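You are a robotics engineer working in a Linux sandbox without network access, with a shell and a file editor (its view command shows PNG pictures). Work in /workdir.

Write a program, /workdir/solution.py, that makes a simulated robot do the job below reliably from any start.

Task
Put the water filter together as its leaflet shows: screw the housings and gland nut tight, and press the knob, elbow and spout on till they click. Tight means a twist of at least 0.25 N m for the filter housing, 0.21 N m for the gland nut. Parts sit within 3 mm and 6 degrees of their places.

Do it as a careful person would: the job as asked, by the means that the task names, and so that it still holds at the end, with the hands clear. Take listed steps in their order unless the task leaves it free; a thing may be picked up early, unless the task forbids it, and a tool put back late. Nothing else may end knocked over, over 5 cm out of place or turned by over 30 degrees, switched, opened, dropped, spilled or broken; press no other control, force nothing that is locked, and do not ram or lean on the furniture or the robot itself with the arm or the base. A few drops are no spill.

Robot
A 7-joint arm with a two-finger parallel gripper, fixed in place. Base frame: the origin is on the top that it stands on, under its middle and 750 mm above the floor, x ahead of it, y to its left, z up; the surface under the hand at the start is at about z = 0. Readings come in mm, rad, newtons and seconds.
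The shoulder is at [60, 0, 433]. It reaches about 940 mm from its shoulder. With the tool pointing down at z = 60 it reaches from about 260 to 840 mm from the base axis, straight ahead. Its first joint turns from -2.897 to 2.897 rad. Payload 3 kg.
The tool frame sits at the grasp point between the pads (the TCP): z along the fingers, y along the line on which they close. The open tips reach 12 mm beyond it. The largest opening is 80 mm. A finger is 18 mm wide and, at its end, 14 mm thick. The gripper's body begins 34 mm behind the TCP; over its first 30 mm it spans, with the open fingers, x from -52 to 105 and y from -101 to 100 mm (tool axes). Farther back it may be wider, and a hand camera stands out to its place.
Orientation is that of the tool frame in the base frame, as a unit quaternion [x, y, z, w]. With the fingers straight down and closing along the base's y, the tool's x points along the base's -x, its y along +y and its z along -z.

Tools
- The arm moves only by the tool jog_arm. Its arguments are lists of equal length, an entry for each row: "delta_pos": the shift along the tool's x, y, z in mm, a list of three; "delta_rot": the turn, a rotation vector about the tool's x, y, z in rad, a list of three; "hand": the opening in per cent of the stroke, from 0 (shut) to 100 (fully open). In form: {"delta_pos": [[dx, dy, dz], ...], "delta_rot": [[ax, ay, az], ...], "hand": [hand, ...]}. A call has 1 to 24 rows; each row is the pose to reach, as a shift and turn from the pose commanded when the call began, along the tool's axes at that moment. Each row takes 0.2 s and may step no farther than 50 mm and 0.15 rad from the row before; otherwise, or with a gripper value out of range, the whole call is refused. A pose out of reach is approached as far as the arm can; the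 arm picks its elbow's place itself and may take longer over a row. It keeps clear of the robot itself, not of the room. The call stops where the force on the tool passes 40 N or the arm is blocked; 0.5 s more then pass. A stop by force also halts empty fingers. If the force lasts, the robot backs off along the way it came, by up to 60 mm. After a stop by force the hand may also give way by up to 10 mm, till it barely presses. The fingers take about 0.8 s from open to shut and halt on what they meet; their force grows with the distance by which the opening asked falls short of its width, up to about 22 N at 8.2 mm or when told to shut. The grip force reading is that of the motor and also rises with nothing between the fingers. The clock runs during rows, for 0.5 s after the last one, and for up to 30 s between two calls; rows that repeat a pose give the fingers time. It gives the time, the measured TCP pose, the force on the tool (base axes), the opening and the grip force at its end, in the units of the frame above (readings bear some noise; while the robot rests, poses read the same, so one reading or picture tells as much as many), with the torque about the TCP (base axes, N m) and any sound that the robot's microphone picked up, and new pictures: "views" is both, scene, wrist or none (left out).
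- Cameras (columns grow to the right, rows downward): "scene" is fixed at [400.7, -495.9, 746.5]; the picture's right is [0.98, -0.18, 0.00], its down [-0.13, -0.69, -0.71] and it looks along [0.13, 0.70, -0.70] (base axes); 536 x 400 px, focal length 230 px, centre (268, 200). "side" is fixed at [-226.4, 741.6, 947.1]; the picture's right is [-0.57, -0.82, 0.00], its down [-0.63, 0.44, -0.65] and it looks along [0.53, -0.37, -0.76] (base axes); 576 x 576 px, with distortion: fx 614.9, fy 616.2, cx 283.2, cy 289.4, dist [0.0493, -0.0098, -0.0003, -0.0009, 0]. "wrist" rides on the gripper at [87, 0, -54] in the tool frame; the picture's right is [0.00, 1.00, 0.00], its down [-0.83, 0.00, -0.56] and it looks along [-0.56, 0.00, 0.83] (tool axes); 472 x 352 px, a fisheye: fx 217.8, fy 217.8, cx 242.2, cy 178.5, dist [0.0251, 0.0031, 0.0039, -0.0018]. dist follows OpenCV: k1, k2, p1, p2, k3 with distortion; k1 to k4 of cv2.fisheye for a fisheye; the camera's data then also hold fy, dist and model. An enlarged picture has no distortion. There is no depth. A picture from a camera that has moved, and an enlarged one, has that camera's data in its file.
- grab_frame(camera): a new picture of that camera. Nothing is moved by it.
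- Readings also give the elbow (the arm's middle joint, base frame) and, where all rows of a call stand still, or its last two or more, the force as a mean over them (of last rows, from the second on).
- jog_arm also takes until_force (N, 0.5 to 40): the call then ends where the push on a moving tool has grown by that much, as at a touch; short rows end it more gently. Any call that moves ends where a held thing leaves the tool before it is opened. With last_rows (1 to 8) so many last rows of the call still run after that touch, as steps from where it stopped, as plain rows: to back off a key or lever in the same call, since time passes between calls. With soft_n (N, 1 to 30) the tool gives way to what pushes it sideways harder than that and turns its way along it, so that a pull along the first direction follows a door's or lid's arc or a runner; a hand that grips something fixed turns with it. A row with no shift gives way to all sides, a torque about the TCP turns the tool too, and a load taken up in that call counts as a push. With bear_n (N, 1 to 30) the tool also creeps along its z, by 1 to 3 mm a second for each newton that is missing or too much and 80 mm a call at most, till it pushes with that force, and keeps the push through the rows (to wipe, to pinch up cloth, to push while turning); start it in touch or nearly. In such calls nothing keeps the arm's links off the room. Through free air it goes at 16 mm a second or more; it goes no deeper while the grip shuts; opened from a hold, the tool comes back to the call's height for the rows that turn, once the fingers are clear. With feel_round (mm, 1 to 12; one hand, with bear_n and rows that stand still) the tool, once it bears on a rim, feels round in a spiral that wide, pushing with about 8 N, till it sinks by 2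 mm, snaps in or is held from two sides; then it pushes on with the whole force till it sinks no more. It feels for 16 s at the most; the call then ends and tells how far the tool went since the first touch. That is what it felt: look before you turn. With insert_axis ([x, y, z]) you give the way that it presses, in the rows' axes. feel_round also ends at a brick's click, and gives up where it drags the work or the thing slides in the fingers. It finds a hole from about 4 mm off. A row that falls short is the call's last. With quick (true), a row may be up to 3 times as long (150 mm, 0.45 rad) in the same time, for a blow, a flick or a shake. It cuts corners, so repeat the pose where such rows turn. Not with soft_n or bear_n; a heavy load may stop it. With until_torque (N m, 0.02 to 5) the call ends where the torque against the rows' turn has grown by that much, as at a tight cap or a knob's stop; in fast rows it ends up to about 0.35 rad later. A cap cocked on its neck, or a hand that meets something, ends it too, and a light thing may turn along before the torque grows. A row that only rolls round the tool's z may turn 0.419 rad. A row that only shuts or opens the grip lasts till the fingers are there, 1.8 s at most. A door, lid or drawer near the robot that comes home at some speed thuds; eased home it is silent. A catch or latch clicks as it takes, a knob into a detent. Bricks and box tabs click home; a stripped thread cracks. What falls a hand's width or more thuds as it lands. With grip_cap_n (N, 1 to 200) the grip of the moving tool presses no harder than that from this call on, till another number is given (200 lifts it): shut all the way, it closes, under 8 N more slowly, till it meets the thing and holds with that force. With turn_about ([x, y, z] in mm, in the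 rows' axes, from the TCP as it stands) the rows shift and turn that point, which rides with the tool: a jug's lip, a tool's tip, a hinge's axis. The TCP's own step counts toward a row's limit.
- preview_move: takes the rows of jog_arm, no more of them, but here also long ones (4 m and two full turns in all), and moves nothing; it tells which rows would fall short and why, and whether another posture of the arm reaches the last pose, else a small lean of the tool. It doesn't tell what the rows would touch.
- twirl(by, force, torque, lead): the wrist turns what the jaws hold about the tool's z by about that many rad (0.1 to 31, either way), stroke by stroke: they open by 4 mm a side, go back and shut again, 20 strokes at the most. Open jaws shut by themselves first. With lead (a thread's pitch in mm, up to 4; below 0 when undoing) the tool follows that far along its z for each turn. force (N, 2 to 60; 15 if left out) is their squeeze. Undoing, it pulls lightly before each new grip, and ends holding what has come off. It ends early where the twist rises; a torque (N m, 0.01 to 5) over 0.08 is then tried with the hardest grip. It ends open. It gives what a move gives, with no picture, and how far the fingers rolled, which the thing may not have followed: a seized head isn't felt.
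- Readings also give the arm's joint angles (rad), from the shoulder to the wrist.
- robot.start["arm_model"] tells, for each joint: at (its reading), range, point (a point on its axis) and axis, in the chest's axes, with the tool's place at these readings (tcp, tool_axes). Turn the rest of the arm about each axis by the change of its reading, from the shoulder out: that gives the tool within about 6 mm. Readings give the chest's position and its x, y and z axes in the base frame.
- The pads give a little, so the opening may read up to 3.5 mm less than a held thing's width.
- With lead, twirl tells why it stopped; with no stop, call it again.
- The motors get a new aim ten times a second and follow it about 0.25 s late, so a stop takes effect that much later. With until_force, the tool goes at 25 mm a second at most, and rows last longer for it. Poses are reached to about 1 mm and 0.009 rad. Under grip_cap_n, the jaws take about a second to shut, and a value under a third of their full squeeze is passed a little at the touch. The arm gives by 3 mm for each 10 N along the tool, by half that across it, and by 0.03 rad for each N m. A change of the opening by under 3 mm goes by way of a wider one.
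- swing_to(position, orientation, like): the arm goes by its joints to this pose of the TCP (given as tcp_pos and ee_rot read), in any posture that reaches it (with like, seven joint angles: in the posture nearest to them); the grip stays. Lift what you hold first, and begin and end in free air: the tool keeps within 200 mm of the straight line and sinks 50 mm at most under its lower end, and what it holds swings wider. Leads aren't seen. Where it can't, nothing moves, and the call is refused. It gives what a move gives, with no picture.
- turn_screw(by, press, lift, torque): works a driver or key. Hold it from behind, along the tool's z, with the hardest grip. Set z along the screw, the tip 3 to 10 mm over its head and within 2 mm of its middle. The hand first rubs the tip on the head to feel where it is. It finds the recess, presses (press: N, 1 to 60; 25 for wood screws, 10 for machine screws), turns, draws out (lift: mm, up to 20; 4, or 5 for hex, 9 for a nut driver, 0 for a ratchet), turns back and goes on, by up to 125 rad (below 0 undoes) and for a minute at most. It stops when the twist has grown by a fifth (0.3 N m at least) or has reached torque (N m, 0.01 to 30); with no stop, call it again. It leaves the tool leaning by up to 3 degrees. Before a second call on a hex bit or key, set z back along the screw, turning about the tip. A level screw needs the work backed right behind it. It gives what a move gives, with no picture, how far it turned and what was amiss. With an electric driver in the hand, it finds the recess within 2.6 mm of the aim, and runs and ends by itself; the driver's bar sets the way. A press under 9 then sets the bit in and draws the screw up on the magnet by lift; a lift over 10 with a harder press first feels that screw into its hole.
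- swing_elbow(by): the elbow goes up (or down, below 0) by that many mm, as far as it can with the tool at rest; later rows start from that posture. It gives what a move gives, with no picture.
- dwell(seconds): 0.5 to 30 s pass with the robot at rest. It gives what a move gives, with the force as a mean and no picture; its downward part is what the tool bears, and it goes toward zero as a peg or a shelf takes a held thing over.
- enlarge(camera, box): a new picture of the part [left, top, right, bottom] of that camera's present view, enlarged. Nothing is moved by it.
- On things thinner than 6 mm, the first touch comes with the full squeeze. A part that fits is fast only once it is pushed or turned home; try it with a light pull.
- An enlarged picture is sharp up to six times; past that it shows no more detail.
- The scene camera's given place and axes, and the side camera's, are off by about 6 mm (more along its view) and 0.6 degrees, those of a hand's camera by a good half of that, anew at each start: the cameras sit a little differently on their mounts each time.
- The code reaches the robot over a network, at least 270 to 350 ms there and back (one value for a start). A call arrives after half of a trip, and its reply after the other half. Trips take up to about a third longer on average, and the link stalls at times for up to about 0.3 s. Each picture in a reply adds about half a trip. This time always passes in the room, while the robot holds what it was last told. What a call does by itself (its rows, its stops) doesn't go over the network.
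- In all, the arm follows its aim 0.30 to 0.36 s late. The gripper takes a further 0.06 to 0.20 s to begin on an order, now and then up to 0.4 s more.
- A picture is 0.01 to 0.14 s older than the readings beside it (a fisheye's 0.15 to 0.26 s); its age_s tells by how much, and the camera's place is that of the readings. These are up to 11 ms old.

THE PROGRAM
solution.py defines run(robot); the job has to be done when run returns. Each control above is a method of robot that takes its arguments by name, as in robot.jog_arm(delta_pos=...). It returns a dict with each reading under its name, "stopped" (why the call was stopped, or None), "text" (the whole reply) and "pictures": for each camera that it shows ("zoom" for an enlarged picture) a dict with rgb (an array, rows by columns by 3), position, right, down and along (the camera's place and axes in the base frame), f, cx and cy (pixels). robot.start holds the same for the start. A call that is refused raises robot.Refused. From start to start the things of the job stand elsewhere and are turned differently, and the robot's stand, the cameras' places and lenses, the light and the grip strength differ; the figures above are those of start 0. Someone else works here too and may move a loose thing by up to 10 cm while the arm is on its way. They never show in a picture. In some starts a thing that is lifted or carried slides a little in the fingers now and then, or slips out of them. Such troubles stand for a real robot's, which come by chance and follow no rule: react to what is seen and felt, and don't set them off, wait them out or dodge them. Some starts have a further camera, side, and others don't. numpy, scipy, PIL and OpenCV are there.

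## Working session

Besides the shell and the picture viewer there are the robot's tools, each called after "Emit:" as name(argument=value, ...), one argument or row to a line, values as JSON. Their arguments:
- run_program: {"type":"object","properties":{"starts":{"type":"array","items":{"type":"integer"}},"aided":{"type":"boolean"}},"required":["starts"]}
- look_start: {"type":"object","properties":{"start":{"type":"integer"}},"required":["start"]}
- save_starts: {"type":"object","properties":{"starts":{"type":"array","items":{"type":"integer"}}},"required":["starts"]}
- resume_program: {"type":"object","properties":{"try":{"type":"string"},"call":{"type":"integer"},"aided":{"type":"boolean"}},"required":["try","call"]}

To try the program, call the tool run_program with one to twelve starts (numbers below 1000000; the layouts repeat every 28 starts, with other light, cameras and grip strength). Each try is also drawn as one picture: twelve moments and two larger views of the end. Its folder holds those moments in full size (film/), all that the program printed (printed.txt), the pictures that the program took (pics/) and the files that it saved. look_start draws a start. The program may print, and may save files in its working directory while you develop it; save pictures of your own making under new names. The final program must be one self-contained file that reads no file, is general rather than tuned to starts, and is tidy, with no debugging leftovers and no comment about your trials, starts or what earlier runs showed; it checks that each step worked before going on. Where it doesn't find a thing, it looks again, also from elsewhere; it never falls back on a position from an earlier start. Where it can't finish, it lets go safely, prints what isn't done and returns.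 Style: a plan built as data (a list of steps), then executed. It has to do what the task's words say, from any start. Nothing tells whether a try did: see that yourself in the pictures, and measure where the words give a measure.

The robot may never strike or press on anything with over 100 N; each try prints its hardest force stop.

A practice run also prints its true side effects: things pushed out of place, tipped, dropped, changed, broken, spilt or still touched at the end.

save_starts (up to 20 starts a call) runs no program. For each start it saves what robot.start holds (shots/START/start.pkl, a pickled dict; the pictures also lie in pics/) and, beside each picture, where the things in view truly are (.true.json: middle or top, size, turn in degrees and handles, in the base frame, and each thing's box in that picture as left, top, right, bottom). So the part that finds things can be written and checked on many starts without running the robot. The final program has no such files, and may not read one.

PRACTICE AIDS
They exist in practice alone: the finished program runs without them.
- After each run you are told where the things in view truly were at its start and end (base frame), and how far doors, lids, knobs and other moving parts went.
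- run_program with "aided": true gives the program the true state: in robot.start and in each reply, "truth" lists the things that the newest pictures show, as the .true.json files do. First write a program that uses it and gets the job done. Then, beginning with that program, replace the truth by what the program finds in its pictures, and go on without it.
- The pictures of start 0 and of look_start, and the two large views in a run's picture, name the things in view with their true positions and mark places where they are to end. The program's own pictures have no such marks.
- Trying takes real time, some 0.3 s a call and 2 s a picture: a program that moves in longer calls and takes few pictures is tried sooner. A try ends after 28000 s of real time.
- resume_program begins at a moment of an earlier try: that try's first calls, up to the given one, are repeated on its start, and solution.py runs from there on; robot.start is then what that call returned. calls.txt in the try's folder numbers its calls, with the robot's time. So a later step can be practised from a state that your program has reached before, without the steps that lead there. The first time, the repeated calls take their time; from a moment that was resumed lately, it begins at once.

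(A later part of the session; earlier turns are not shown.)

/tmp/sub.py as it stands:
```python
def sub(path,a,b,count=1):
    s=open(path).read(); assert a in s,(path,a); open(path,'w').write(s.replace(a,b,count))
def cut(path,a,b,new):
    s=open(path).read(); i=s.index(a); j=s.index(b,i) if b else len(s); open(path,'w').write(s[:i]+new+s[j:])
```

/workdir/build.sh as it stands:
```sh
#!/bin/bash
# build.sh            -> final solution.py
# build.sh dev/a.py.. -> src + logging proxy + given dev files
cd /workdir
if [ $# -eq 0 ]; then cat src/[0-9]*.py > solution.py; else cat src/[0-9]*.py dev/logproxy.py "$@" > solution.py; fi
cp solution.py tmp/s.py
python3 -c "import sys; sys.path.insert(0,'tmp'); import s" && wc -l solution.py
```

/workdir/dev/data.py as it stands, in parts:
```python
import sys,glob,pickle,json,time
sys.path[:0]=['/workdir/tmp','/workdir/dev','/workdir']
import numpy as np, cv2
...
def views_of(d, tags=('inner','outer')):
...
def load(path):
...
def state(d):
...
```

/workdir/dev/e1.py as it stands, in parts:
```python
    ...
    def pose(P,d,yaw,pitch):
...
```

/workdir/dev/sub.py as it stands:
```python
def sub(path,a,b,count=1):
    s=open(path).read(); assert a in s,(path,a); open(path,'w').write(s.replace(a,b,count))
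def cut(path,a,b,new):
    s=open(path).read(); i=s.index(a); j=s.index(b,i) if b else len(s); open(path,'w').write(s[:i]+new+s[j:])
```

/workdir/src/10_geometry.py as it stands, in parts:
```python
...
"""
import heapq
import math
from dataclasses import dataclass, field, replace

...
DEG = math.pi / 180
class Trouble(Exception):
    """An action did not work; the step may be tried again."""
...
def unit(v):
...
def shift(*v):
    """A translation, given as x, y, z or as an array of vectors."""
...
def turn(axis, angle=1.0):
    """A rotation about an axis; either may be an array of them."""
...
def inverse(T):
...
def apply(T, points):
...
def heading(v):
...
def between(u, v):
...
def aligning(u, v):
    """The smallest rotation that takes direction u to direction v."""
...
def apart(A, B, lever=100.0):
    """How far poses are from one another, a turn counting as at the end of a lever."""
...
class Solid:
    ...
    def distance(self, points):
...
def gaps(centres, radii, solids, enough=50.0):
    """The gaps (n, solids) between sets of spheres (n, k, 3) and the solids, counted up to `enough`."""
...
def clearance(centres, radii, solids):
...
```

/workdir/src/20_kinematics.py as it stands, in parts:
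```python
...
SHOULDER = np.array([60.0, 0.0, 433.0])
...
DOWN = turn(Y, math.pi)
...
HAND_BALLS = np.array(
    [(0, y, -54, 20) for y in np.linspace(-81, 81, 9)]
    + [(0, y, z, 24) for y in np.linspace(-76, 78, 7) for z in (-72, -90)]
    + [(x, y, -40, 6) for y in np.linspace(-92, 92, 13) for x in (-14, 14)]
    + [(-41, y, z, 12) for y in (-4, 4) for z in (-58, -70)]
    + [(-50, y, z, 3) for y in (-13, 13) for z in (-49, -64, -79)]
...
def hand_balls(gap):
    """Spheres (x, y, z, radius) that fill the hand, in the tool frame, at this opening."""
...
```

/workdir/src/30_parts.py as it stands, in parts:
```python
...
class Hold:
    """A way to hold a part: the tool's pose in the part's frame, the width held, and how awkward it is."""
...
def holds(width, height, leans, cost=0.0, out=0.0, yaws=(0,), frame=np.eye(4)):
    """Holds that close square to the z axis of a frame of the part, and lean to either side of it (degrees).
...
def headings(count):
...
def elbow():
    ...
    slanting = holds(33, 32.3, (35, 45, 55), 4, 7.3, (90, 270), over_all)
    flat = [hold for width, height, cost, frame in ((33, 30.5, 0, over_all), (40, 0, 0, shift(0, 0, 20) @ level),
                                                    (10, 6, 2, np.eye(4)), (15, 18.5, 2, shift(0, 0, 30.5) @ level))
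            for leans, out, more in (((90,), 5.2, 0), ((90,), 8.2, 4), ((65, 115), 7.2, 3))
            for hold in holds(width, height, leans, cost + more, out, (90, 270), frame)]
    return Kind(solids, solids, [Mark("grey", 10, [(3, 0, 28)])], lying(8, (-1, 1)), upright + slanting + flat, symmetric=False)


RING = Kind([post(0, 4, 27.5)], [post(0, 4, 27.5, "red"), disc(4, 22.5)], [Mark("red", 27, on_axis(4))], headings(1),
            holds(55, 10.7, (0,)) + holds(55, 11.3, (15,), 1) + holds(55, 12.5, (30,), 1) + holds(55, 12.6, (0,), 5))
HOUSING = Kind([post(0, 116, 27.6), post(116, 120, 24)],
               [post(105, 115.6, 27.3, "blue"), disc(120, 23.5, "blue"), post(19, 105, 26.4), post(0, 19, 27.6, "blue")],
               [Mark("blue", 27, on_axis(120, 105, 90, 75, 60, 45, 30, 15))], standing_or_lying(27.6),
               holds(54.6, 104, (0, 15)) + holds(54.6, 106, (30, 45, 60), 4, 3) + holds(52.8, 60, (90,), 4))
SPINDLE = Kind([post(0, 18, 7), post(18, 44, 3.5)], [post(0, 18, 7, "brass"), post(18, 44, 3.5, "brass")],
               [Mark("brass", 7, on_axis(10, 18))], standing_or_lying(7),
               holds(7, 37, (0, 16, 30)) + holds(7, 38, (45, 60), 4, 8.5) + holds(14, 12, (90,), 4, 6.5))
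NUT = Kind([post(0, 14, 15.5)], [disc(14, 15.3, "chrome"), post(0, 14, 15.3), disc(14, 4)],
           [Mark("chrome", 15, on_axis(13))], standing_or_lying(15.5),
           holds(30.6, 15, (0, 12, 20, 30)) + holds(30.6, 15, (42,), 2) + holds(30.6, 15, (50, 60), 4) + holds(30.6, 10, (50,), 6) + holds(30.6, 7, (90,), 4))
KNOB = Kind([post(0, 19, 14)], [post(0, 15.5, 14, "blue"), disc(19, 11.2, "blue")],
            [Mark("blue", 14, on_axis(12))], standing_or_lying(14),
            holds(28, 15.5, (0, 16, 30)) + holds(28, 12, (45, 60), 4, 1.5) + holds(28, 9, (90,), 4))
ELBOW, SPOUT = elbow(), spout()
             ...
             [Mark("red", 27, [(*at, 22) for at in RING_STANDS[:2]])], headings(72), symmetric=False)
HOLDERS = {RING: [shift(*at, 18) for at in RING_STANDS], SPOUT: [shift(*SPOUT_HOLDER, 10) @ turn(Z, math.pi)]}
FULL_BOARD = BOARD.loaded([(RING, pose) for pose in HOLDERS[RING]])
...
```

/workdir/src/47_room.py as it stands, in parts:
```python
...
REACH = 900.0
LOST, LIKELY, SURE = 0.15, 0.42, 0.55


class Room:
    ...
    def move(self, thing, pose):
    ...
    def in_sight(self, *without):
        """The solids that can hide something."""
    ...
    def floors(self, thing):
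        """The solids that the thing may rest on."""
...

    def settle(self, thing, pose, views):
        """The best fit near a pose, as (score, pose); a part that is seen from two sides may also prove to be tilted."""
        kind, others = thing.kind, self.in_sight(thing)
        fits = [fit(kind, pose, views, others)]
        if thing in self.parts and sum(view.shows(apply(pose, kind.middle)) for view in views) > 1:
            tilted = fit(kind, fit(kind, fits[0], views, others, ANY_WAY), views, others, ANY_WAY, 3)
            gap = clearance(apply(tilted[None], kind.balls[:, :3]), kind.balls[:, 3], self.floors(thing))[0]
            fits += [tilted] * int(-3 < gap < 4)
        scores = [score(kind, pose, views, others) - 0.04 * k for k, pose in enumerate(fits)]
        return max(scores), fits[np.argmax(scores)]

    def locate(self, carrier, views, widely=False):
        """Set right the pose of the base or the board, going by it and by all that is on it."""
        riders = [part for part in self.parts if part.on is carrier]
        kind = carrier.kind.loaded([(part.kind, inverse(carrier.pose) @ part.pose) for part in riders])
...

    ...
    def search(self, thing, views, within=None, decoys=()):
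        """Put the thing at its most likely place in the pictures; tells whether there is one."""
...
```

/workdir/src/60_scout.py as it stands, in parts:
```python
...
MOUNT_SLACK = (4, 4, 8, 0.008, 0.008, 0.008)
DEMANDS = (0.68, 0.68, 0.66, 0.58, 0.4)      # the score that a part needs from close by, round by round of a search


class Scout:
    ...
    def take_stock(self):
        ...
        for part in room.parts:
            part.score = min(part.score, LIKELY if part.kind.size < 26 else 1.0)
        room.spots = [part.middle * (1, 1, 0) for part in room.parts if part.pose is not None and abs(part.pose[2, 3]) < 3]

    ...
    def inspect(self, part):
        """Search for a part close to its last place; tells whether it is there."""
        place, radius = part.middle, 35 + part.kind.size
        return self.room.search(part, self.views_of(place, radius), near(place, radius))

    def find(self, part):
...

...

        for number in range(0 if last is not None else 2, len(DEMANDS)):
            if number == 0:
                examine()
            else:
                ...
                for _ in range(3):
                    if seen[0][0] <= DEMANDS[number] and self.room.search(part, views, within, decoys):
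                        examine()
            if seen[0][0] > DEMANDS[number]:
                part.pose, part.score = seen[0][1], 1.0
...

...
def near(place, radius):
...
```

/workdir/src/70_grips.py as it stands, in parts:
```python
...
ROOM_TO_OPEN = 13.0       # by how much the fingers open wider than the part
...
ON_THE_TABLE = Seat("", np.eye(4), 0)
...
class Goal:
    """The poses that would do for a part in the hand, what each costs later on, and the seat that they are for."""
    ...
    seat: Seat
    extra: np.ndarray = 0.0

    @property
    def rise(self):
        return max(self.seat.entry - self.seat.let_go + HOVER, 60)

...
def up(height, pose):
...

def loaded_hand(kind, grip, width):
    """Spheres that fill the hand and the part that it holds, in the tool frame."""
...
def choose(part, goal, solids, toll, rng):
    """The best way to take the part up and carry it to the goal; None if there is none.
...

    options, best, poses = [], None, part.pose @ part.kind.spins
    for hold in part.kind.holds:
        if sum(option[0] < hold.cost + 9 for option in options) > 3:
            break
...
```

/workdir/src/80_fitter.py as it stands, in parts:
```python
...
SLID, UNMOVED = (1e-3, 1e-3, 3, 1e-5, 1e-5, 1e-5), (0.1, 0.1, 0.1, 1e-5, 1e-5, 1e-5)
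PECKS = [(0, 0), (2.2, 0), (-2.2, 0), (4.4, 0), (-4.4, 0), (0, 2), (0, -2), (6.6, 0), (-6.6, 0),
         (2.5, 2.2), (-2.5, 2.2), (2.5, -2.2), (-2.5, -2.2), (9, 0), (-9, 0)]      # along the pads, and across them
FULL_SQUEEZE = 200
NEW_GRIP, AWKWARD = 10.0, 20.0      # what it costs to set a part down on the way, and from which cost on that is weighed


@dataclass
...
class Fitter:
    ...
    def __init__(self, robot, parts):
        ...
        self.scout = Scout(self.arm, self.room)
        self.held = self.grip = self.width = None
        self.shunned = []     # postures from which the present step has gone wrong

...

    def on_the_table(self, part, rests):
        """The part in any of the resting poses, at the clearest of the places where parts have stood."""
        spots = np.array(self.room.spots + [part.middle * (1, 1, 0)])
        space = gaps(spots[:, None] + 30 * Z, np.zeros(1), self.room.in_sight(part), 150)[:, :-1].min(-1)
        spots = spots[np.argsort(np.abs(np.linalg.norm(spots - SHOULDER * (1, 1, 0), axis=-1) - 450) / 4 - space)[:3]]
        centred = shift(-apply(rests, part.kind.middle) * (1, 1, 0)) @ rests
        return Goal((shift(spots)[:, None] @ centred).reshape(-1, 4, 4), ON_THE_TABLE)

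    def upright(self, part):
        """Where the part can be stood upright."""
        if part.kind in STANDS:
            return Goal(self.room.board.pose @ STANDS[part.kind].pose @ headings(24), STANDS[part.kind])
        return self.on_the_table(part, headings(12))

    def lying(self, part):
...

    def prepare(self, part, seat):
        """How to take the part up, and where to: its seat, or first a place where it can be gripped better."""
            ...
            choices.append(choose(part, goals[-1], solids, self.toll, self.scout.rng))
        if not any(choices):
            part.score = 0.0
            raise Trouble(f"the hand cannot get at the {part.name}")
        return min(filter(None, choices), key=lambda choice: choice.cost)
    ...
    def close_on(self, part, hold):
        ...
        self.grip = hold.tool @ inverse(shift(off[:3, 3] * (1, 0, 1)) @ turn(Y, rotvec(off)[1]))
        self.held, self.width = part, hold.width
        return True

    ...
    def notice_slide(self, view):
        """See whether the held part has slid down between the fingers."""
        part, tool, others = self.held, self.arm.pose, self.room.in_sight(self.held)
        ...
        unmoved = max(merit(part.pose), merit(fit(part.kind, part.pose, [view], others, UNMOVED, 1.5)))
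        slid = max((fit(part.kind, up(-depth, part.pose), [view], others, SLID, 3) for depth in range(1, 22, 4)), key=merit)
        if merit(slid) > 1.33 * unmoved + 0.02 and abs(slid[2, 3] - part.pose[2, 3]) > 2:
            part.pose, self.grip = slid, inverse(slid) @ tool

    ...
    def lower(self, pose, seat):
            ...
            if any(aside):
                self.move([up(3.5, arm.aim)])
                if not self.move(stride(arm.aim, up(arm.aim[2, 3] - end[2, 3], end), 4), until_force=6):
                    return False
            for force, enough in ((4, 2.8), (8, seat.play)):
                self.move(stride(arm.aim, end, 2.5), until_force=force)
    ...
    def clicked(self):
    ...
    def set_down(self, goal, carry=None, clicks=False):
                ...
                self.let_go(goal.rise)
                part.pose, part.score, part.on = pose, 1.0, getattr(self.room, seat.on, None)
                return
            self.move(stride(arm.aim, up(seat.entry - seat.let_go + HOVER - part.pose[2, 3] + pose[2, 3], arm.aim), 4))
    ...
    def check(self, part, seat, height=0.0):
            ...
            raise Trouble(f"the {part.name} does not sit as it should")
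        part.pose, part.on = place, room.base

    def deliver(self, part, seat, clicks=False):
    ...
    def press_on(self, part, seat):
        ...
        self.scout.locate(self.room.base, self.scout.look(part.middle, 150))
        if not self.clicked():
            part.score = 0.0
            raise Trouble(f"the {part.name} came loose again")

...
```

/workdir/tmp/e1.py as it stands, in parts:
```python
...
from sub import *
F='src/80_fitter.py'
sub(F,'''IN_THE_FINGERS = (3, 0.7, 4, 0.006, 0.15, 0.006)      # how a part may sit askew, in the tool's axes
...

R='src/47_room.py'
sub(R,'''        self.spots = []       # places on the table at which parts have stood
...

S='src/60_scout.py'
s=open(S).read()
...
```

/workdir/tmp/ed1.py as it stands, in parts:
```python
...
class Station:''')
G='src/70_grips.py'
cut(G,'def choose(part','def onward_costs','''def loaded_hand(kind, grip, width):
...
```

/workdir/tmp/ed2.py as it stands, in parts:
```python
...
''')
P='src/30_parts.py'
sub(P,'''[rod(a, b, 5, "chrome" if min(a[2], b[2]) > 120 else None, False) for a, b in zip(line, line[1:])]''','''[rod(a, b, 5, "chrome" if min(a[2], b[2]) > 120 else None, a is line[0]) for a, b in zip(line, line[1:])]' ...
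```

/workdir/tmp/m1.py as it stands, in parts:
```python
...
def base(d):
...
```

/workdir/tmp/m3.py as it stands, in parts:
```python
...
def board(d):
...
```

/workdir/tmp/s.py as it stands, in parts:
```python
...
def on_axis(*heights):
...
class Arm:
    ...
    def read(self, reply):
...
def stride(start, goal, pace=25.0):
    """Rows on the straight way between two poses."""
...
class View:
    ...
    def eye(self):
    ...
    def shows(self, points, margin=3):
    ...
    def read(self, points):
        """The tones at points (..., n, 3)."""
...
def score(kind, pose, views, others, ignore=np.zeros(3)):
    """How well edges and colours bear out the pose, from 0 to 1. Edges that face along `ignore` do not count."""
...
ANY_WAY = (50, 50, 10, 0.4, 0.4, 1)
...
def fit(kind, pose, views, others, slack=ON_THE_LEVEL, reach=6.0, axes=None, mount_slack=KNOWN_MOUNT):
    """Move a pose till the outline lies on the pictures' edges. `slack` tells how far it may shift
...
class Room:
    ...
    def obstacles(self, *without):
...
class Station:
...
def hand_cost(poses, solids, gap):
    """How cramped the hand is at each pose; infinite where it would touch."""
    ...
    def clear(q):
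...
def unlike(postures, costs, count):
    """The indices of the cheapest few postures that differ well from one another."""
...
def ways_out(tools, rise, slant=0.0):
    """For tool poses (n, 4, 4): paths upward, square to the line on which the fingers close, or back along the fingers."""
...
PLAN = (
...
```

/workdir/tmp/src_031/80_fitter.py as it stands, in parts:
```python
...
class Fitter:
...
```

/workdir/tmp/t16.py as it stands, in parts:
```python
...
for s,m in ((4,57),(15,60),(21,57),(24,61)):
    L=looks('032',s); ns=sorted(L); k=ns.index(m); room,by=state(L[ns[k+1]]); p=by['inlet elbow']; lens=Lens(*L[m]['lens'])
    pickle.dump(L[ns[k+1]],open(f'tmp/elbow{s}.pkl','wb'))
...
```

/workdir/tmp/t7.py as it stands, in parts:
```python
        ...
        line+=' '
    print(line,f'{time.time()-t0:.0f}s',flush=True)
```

```bash
cd /workdir && cat > tmp/e4.py <<'EOF'
import sys; sys.path.insert(0,'dev')
from sub import *
F='src/80_fitter.py'
s=open(F).read()
a=s.index('PECKS = ['); b=s.index('FULL_SQUEEZE')
s=s[:a]+'''PECKS = sorted(((1.6 * (i + j % 2 / 2), 1.35 * j) for i in range(-5, 6) for j in range(-2, 3)),      # along the pads, and across
               key=lambda peck: math.hypot(*peck) + 0.45 * peck[1] ** 2)[:36]
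'''+s[b:]
a=s.index('    def on_the_table('); b=s.index('    def upright(')
s=s[:a]+'''    def on_the_table(self, part, rests):
        """The part in any of the resting poses, at the clearest places on the board or where parts have stood."""
        room = self.room
        spots = [spot for spot in room.spots if np.linalg.norm(spot - room.base.middle) < 350]
        spots = np.array(spots + list(apply(room.board.pose, BOARD_SPOTS)))
        space = gaps(spots[:, None] + 20 * Z, np.zeros(1), room.in_sight(part, room.board), 130).min(-1)
        merit = space - np.abs(np.linalg.norm(spots - SHOULDER * (1, 1, 0), axis=-1) - 450) / 4
        spots = spots[unlike(spots / 60, -merit + 1000 * (space < part.kind.size), 3)]
        centred = shift(-apply(rests, part.kind.middle) * (1, 1, 0)) @ rests
        poses = (shift(spots)[:, None] @ centred).reshape(-1, 4, 4)
        free = clearance(apply(poses, part.kind.balls[:, :3]), part.kind.balls[:, 3], room.in_sight(part)) > -1
        return Goal(poses[free], ON_THE_TABLE)

'''+s[b:]
a=s.index('    def prepare(')
s=s[:a]+'''    def aside(self, part):
        """Anywhere in the open, the way it lies now, by any hold."""
        lowest = (apply(part.pose, part.kind.balls[:, :3])[:, 2] - part.kind.balls[:, 3]).min()
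        goal = self.on_the_table(part, headings(12) @ up(-lowest, part.pose))
        return replace(goal, extra=LAST_RESORT, holds=holds_as_it_lies(part))

'''+s[a:]
s=s.replace('''        if not any(choices):
            part.score = 0.0
''','''        if not any(choice and choice.cost < LAST_RESORT + AWKWARD for choice in choices):
            choices.append(choose(part, self.aside(part), solids, self.toll, self.scout.rng))
        if not any(choices):
            part.score = 0.0
''')
s=s.replace('''NEW_GRIP, AWKWARD = 10.0, 20.0      # what it costs to set a part down on the way, and from which cost on that is weighed
''','''NEW_GRIP, AWKWARD = 10.0, 20.0      # what it costs to set a part down on the way, and from which cost on that is weighed
LAST_RESORT = 80.0                  # what it costs to put it aside without knowing how it will come to lie
''')
s=s.replace('''        self.held = self.grip = self.width = None
''','''        self.held = self.grip = self.width = self.taken_at = None
''')
s=s.replace('''        self.held, self.width = part, hold.width
''','''        self.held, self.width, self.taken_at = part, hold.width, self.arm.pose
''')
s=s.replace('''        slid = max((fit(part.kind, up(-depth, part.pose), [view], others, SLID, 3) for depth in range(1, 22, 4)), key=merit)
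        if merit(slid) > 1.33 * unmoved + 0.02 and abs(slid[2, 3] - part.pose[2, 3]) > 2:
''','''        once_up = (tool @ inverse(self.taken_at))[:3, 2]
        ways = unit(np.linspace(Z, once_up, 1 + round(between(Z, once_up) / 0.4)))
        slid = max((fit(part.kind, shift(-depth * way) @ part.pose, [view], others, SLID, 3, aligning(Z, way))
                    for way in ways for depth in range(1, 22, 4)), key=merit)
        if merit(slid) > 1.33 * unmoved + 0.02 and apart(slid, part.pose) > 2:
''')
s=s.replace('''        """See whether the held part has slid down between the fingers."""''','''        """See whether the held part has slid between the fingers, along any way that was down since it was taken up."""''')
s=s.replace('''                self.move([up(3.5, arm.aim)])
                if not self.move(stride(arm.aim, up(arm.aim[2, 3] - end[2, 3], end), 4), until_force=6):
                    return False
''','''                clear = up(3.5, arm.aim)
                if not self.move([clear] * 2 + stride(clear, up(clear[2, 3] - end[2, 3], end), 4), until_force=7):
                    return False
''')
s=s.replace('''                part.pose, part.score, part.on = pose, 1.0, getattr(self.room, seat.on, None)
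''','''                part.pose, part.score, part.on = pose, LIKELY, getattr(self.room, seat.on, None)
''')
s=s.replace('''        part.pose, part.on = place, room.base
''','''        part.pose, part.score, part.on = place, 1.0, room.base
''')
s=s.replace('''        if not self.clicked():
            part.score = 0.0
            raise Trouble(f"the {part.name} came loose again")''','''        if not self.clicked():
            raise Trouble(f"the {part.name} came loose again")''')
open(F,'w').write(s)

G='src/70_grips.py'
sub(G,'''    extra: np.ndarray = 0.0

''','''    extra: np.ndarray = 0.0
    holds: list = None    # where the part's usual holds are not to be used

''')
sub(G,'''    for hold in part.kind.holds:
        if sum(option[0]''','''    for hold in part.kind.holds if goal.holds is None else goal.holds:
        if sum(option[0]''')
sub(G,'''    options, best, poses = [], None, part.pose @ part.kind.spins
''','''    options, best, poses = [], None, part.pose @ (part.kind.spins if goal.holds is None else headings(1))
''')
sub(G,'''def loaded_hand(''','''def holds_as_it_lies(part):
    """Holds from above across any piece of the part that lies fairly level, the nearest to its middle first."""
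    found, solids = [], part.solids()
    for solid in (solid for solid in solids if abs(solid.pose[2, 2]) < 0.85):
        (radius, _, half), others = solid.half, [other for other in solids if other is not solid]
        fingers = np.concatenate([hand_balls(2 * radius + gap) for gap in (2, ROOM_TO_OPEN)])
        for along, out, yaw, lean in itertools.product(np.linspace(-half - 4, half + 4, 7), (5.4, 8), (0, 180), (0, -25, 25)):
            point = apply(solid.pose, along * Z)
            tool = shift(point) @ turn(Z, heading(solid.pose[:3, 2]) + yaw * DEG) @ turn(Y, lean * DEG) @ shift(0, 0, out) @ DOWN
            if clearance(apply(tool[None], fingers[:, :3]), fingers[:, 3], others)[0] > 0:
                cost = np.linalg.norm(point - part.middle) / 5 + max(abs(along) - half + 4, 0) / 2 + out / 3 + abs(lean) / 10
                found.append(Hold(inverse(part.pose) @ tool, 2 * radius, cost))
    return sorted(found, key=lambda hold: hold.cost)


def loaded_hand(''')
sub('src/10_geometry.py','import heapq\n','import heapq\nimport itertools\n')

P='src/30_parts.py'
sub(P,'''    flat = [hold for width, height, cost, frame in ((33, 30.5, 0, over_all), (40, 0, 0, shift(0, 0, 20) @ level),
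                                                    (10, 6, 2, np.eye(4)), (15, 18.5, 2, shift(0, 0, 30.5) @ level))
            for leans, out, more in (((90,), 5.2, 0), ((90,), 8.2, 4), ((65, 115), 7.2, 3))
            for hold in holds(width, height, leans, cost + more, out, (90, 270), frame)]
''','''    flat = [hold for width, height, frame in ((33, 30.5, over_all), (40, 0, shift(0, 0, 20) @ level))
            for leans, out, cost in (((90,), 5.2, 0), ((90,), 8.2, 4), ((65, 115), 7.2, 3))
            for hold in holds(width, height, leans, cost, out, (90, 270), frame)]
''')
sub(P,'''HOLDERS = {RING''','''BOARD_SPOTS = [(x, y, 10) for x in (-15, 25, 65) for y in (-15, 15)]
HOLDERS = {RING''')

R='src/47_room.py'
s=open(R).read()
a=s.index('    def settle('); b=s.index('    def locate(')
s=s[:a]+'''    def settle(self, thing, pose, views):
        """The best fit near a pose, as (score, pose); a part that is seen from two sides may also prove to be tilted."""
        kind, others = thing.kind, self.in_sight(thing)
        level = fit(kind, pose, views, others)
        fits, middle = [(score(kind, level, views, others), level)], apply(level, kind.middle)
        if thing in self.parts and sum(view.shows(middle) for view in views) > 1:
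            for tilt in TILTS if len(views) == 2 and 0.25 < fits[0][0] < 0.75 else TILTS[:1]:
                tilted = fit(kind, shift(middle) @ tilt @ shift(-middle) @ level, views, others, ANY_WAY)
                tilted = fit(kind, tilted, views, others, ANY_WAY, 3)
                if -3 < clearance(apply(tilted[None], kind.balls[:, :3]), kind.balls[:, 3], self.floors(thing))[0] < 4:
                    fits.append((score(kind, tilted, views, others) - 0.04, tilted))
        return max(fits, key=lambda pair: pair[0])

'''+s[b:]
s=s.replace('''LOST, LIKELY, SURE = 0.15, 0.42, 0.55
''','''LOST, LIKELY, SURE = 0.15, 0.42, 0.55
TILTS = [np.eye(4), *shift(0, 0, 4) @ turn(headings(6)[:, :3, 0], 25 * DEG)]
''')
open(R,'w').write(s)

S='src/60_scout.py'
sub(S,'''            part.score = min(part.score, LIKELY if part.kind.size < 26 else 1.0)
''','''            part.score = min(part.score, LIKELY if part.kind.size < SMALL or part.kind is SPOUT else 1.0)
''')
sub(S,'''# the score that a part needs from close by, round by round of a search
''','''# the score that a small part needs from close by, round by round of a search
SMALL = 26.0
''')
sub(S,'''        place, radius = part.middle, 35 + part.kind.size
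        return self.room.search(part, self.views_of(place, radius), near(place, radius))
''','''        room, place, radius = self.room, part.middle, 35 + part.kind.size
        views = self.views_of(place, radius)
        if min(solid.distance(place) for solid in room.board.solids()) < radius / 2:
            room.locate(room.board, views)
        return room.search(part, views, near(place, radius))
''')
sub(S,'''        for number in range(0 if last is not None else 2, len(DEMANDS)):
            if number == 0:''','''        for number in range(0 if last is not None else 2, len(DEMANDS)):
            demand = min(DEMANDS[number], 1.0 if part.kind.size < SMALL else SURE)
            if number == 0:''')
s=open(S).read(); s=s.replace('seen[0][0] <= DEMANDS[number]','seen[0][0] <= demand').replace('seen[0][0] > DEMANDS[number]','seen[0][0] > demand'); open(S,'w').write(s)
EOF
python3 tmp/e4.py && ./build.sh && python3 - <<'EOF'
import sys; sys.path.insert(0,'dev')
from data import *
print({k:round(v.size) for k,v in dict(r=RING,h=HOUSING,e=ELBOW,s=SPINDLE,n=NUT,k=KNOB).items()}); print(np.round(PECKS,1).tolist())
EOF
cat > tmp/t17.py <<'EOF'
# offline: the elbow's way from real poses, with the other parts already on
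import sys; sys.path.insert(0,'/workdir/tmp'); sys.path.insert(0,'/workdir/dev')
from t7 import *
import os
for n in map(int,sys.argv[1:]):
    f,parts=room_of(n); p=parts[12]; step=PLAN[12]; t0=time.time()
    if os.path.exists(f'tmp/elbow{n}.pkl'):
        room,by=state(pickle.load(open(f'tmp/elbow{n}.pkl','rb'))); p.pose=by['inlet elbow'].pose; f.room.board.pose=room.board.pose
    for s,q in zip(PLAN[:12],parts): q.pose=f.room.base.pose@s.seat.pose
    line=f'{n}:'
    for _ in range(6):
        try: ch=f.prepare(p,step.seat); goal=ch.goal
        except Trouble: line+=' FAIL'; break
        pl=ch.carry.place; f.arm.joints=pl.joints[-1]; p.pose=goal.poses[pl.index]
        line+=f' {ch.cost:.0f}/{lean(ch.hold)}w{ch.hold.width:.0f}>'+('aside' if goal.holds else goal.seat.on or 'lie')+(f'{p.middle.round().astype(int).tolist()}'.replace(' ','') if not goal.seat.on else '')
        if goal.holds:
            z=p.pose[:3,2]*(1,1,0); R=ELBOW.rests[np.argmin(apart(ELBOW.rests,shift(-p.pose[:3,3])@p.pose,1000))]; m=p.middle
            p.pose=shift(m[0],m[1],10*(f.room.board.solids()[0].distance(m*(1,1,0))<0))@shift(-apply(R,ELBOW.middle)*(1,1,0))@R
        if goal.seat is step.seat: break
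    print(line,f'{time.time()-t0:.0f}s',flush=True)
EOF
(timeout 500 python3 tmp/t17.py 4 15 3 9 0 > tmp/o1.txt 2>&1 & timeout 500 python3 tmp/t17.py 21 24 16 12 27 > tmp/o2.txt 2>&1; wait; cat tmp/o1.txt tmp/o2.txt)
```

```text
1844 solution.py
{'r': 28, 'h': 64, 'e': 23, 's': 22, 'n': 16, 'k': 14}
[[0.0, 0.0], [-1.6, 0.0], [1.6, 0.0], [-0.8, -1.4], [-0.8, 1.4], [0.8, -1.4], [0.8, 1.4], [-3.2, 0.0], [3.2, 0.0], [-2.4, -1.4], [-2.4, 1.4], [2.4, -1.4], [2.4, 1.4], [-4.8, 0.0], [4.8, 0.0], [-4.0, -1.4], [-4.0, 1.4], [4.0, -1.4], [4.0, 1.4], [0.0, -2.7], [0.0, 2.7], [-6.4, 0.0], [6.4, 0.0], [-1.6, -2.7], [-1.6, 2.7], [1.6, -2.7], [1.6, 2.7], [-5.6, -1.4], [-5.6, 1.4], [5.6, -1.4], [5.6, 1.4], [-3.2, -2.7], [-3.2, 2.7], [3.2, -2.7], [3.2, 2.7], [-8.0, 0.0]]
4: FAIL 8s
15: 92/52w15>aside[24,-384,28] FAIL 23s
3: 53/90w40>lie[700,-117,8] 28/65w33>base 10s
9: 72/90w33>lie[276,-262,18] 46/55w33>board 12/35w16>base 17s
0: 53/45w33>board 12/25w16>base 12s
21: 98/74w16>aside[13,-365,21] 54/45w33>board 14/35w16>base 19s
24: 93/90w10>aside[267,-391,18] 42/65w33>board 13/35w16>base 23s
16: 38/65w33>base 4s
12: 56/90w33>lie[107,502,8] 27/65w33>base 13s
27: 31/65w33>base 2s
```

```bash
cd /workdir && cat > tmp/t18.py <<'EOF'
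import sys; sys.path.insert(0,'/workdir/tmp'); sys.path.insert(0,'/workdir/dev')
from t7 import *
n=4
f,parts=room_of(n); p=parts[12]
room,by=state(pickle.load(open(f'tmp/elbow{n}.pkl','rb'))); p.pose=by['inlet elbow'].pose; f.room.board.pose=room.board.pose; parts[13].pose=by['swivel spout'].pose
for s,q in zip(PLAN[:12],parts): q.pose=f.room.base.pose@s.seat.pose
H=holds_as_it_lies(p); print(len(H)); solids=f.room.obstacles(p); names=['table','wall']+[t.name[:8]+str(k) for t in f.room.things if t is not p for k,_ in enumerate(t.solids())]
B=inverse(f.room.board.pose); rows=[]
for h in H:
    T=p.pose@h.tool; b=hand_balls(h.width+13); W=ways_out(T[None],75)[0]; c=apply(W,b[:,:3]); n0=len(HAND_BALLS)
    g1=gaps(c[:,:n0],b[:n0,3],solids).min(0); g2=gaps(c[:,n0:],b[n0:,3],solids).min(0)
    rows.append((min(g1.min()-3,g2.min()-.3),f'w{h.width} tcp {apply(B,T[:3,3]).round()} z {(B@T)[:3,2]} body {g1.min():.1f} {names[g1.argmin()]} tips {g2.min():.1f} {names[g2.argmin()]}'))
for r in sorted(rows,reverse=True)[:12]: print(r[1])
EOF
python3 tmp/t18.py
```

```text
86
w15.0 tcp [ 62. 137.  13.] z [-0.16 -0.39 -0.91] body 16.7 table tips -2.3 board0
w15.0 tcp [ 64. 141.  11.] z [-0.16 -0.39 -0.91] body 13.8 table tips -3.2 table
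w15.0 tcp [ 62. 136.  11.] z [-0.16 -0.39 -0.91] body 14.3 table tips -3.3 board0
w15.0 tcp [ 60. 132.  14.] z [-0.16 -0.39 -0.91] body 13.6 swivel s2 tips -3.9 board0
w11.8 tcp [ 63. 139.   7.] z [-0. -0. -1.] body -0.9 swivel s2 tips -4.4 table
w11.8 tcp [ 63. 139.   9.] z [-0.16 -0.39 -0.91] body 12.0 table tips -5.0 table
w11.8 tcp [ 63. 139.  10.] z [-0. -0. -1.] body -2.3 swivel s2 tips -1.8 table
w11.8 tcp [ 63. 138.   8.] z [-0. -0. -1.] body -2.3 swivel s2 tips -3.4 table
w15.0 tcp [ 61. 134.  12.] z [-0. -0. -1.] body -2.6 swivel s3 tips -2.3 board0
w15.0 tcp [ 63. 138.  11.] z [-0. -0. -1.] body -2.6 swivel s3 tips -0.4 table
w11.8 tcp [ 63. 138.  11.] z [-0. -0. -1.] body -2.8 swivel s3 tips -0.8 table
w15.0 tcp [ 64. 140.   8.] z [-0.16 -0.39 -0.91] body 11.4 table tips -5.6 table
```

```bash
cd /workdir && cat > tmp/e5.py <<'EOF'
import sys; sys.path.insert(0,'dev')
from sub import *
G='src/70_grips.py'
s=open(G).read()
a=s.index('def holds_as_it_lies('); b=s.index('def loaded_hand(')
s=s[:a]+'''def holds_as_it_lies(part, solids):
    """The best holds from above across any piece of the part that lies fairly level."""
    found, pieces = [], part.solids()
    leans = (turn(Y, np.arange(-24, 25, 12) * DEG)[:, None] @ DOWN @ headings(2)).reshape(-1, 4, 4)
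    for piece in (piece for piece in pieces if abs(piece.pose[2, 2]) < 0.85):
        (radius, _, half), others = piece.half, [other for other in pieces if other is not piece]
        places = shift([(x, 0, z) for x in np.arange(-half - 6, half + 7, 2 + half / 15) for z in np.arange(-4, 16, 1.5)])
        tools = (shift(piece.pose[:3, 3]) @ turn(Z, heading(piece.pose[:3, 2])) @ places[:, None] @ leans).reshape(-1, 4, 4)
        axis = apply(inverse(tools), apply(piece.pose, on_axis(*np.arange(-half, half))))
        covered = ((np.abs(axis[..., 0]) < 8) & (np.abs(axis[..., 2] - 2.5) < 7.5)).sum(-1)
        tools, covered = tools[covered > 2], covered[covered > 2]
        fingers = np.concatenate([hand_balls(2 * radius + gap)[len(HAND_BALLS):] for gap in (2, ROOM_TO_OPEN)])
        costs = 30 / covered + np.linalg.norm(tools[:, :3, 3] - part.middle, axis=-1) / 5 + 20 * (1 + tools[:, 2, 2])
        totals = costs + hand_cost(tools, solids, 2 * radius + ROOM_TO_OPEN)
        totals[clearance(apply(tools, fingers[:, :3]), fingers[:, 3], others) < 0] = np.inf
        found += [Hold(inverse(part.pose) @ tools[k], 2 * radius, costs[k]) for k in unlike(tools[:, :3, :3].reshape(-1, 9) * 4, totals, 6)]
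    return sorted(found, key=lambda hold: hold.cost)


'''+s[b:]
open(G,'w').write(s)
sub('src/10_geometry.py','import itertools\n','')
sub('src/80_fitter.py','holds=holds_as_it_lies(part))','holds=holds_as_it_lies(part, self.room.obstacles(part)))')
sub('tmp/t17.py','distance(m*(1,1,0))<0','distance(m*(1,1,0))<.1')
sub('tmp/t18.py','H=holds_as_it_lies(p)','H=holds_as_it_lies(p,f.room.obstacles(p))')
EOF
python3 tmp/e5.py && ./build.sh && python3 tmp/t18.py; (timeout 500 python3 tmp/t17.py 4 15  > tmp/o1.txt 2>&1 & timeout 500 python3 tmp/t17.py 21 24 > tmp/o2.txt 2>&1; wait; cat tmp/o1.txt tmp/o2.txt)
```

```text
1847 solution.py
6
w15.0 tcp [ 64. 140.  14.] z [-0.08 -0.19 -0.98] body 8.7 swivel s2 tips 1.0 table
w11.8 tcp [ 63. 138.  13.] z [-0. -0. -1.] body -2.7 swivel s2 tips 1.2 table
w15.0 tcp [ 63. 138.  15.] z [-0. -0. -1.] body -4.0 swivel s2 tips 2.0 board0
w11.8 tcp [ 63. 138.  13.] z [-0. -0. -1.] body -4.0 swivel s2 tips 1.2 table
w15.0 tcp [ 63. 138.  15.] z [-0. -0. -1.] body -5.2 swivel s3 tips 2.0 board0
w15.0 tcp [ 64. 140.  14.] z [-0.08 -0.19 -0.98] body -6.3 swivel s2 tips 1.0 table
4: 106/86w15>aside[4,-412,23] 63/90w33>lie[4,-412,18] 38/65w33>board 13/25w16>base 19s
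15: 92/52w15>aside[24,-384,28] 72/90w33>lie[-33,-441,18] 44/35w33>board 14/35w16>base 22s
21: 93/86w10>aside[13,-365,21] 43/55w33>board 15/35w16>base 14s
24: 92/90w10>aside[267,-391,18] 42/65w33>board 13/35w16>base 20s
```

```bash
cd /workdir; ls; wc -l src/*
```

```text
build.sh
calls.sh
dev
last.sh
lg.sh
mont.py
out.txt
pics
runs
shots
solution.py
src
start0
tmp
  176 src/10_geometry.py
  140 src/20_kinematics.py
   71 src/25_outline.py
  171 src/30_parts.py
   68 src/40_arm.py
  207 src/45_vision.py
  110 src/47_room.py
  163 src/50_planner.py
  187 src/60_scout.py
  140 src/70_grips.py
  333 src/80_fitter.py
   81 src/90_plan.py
 1847 total
```

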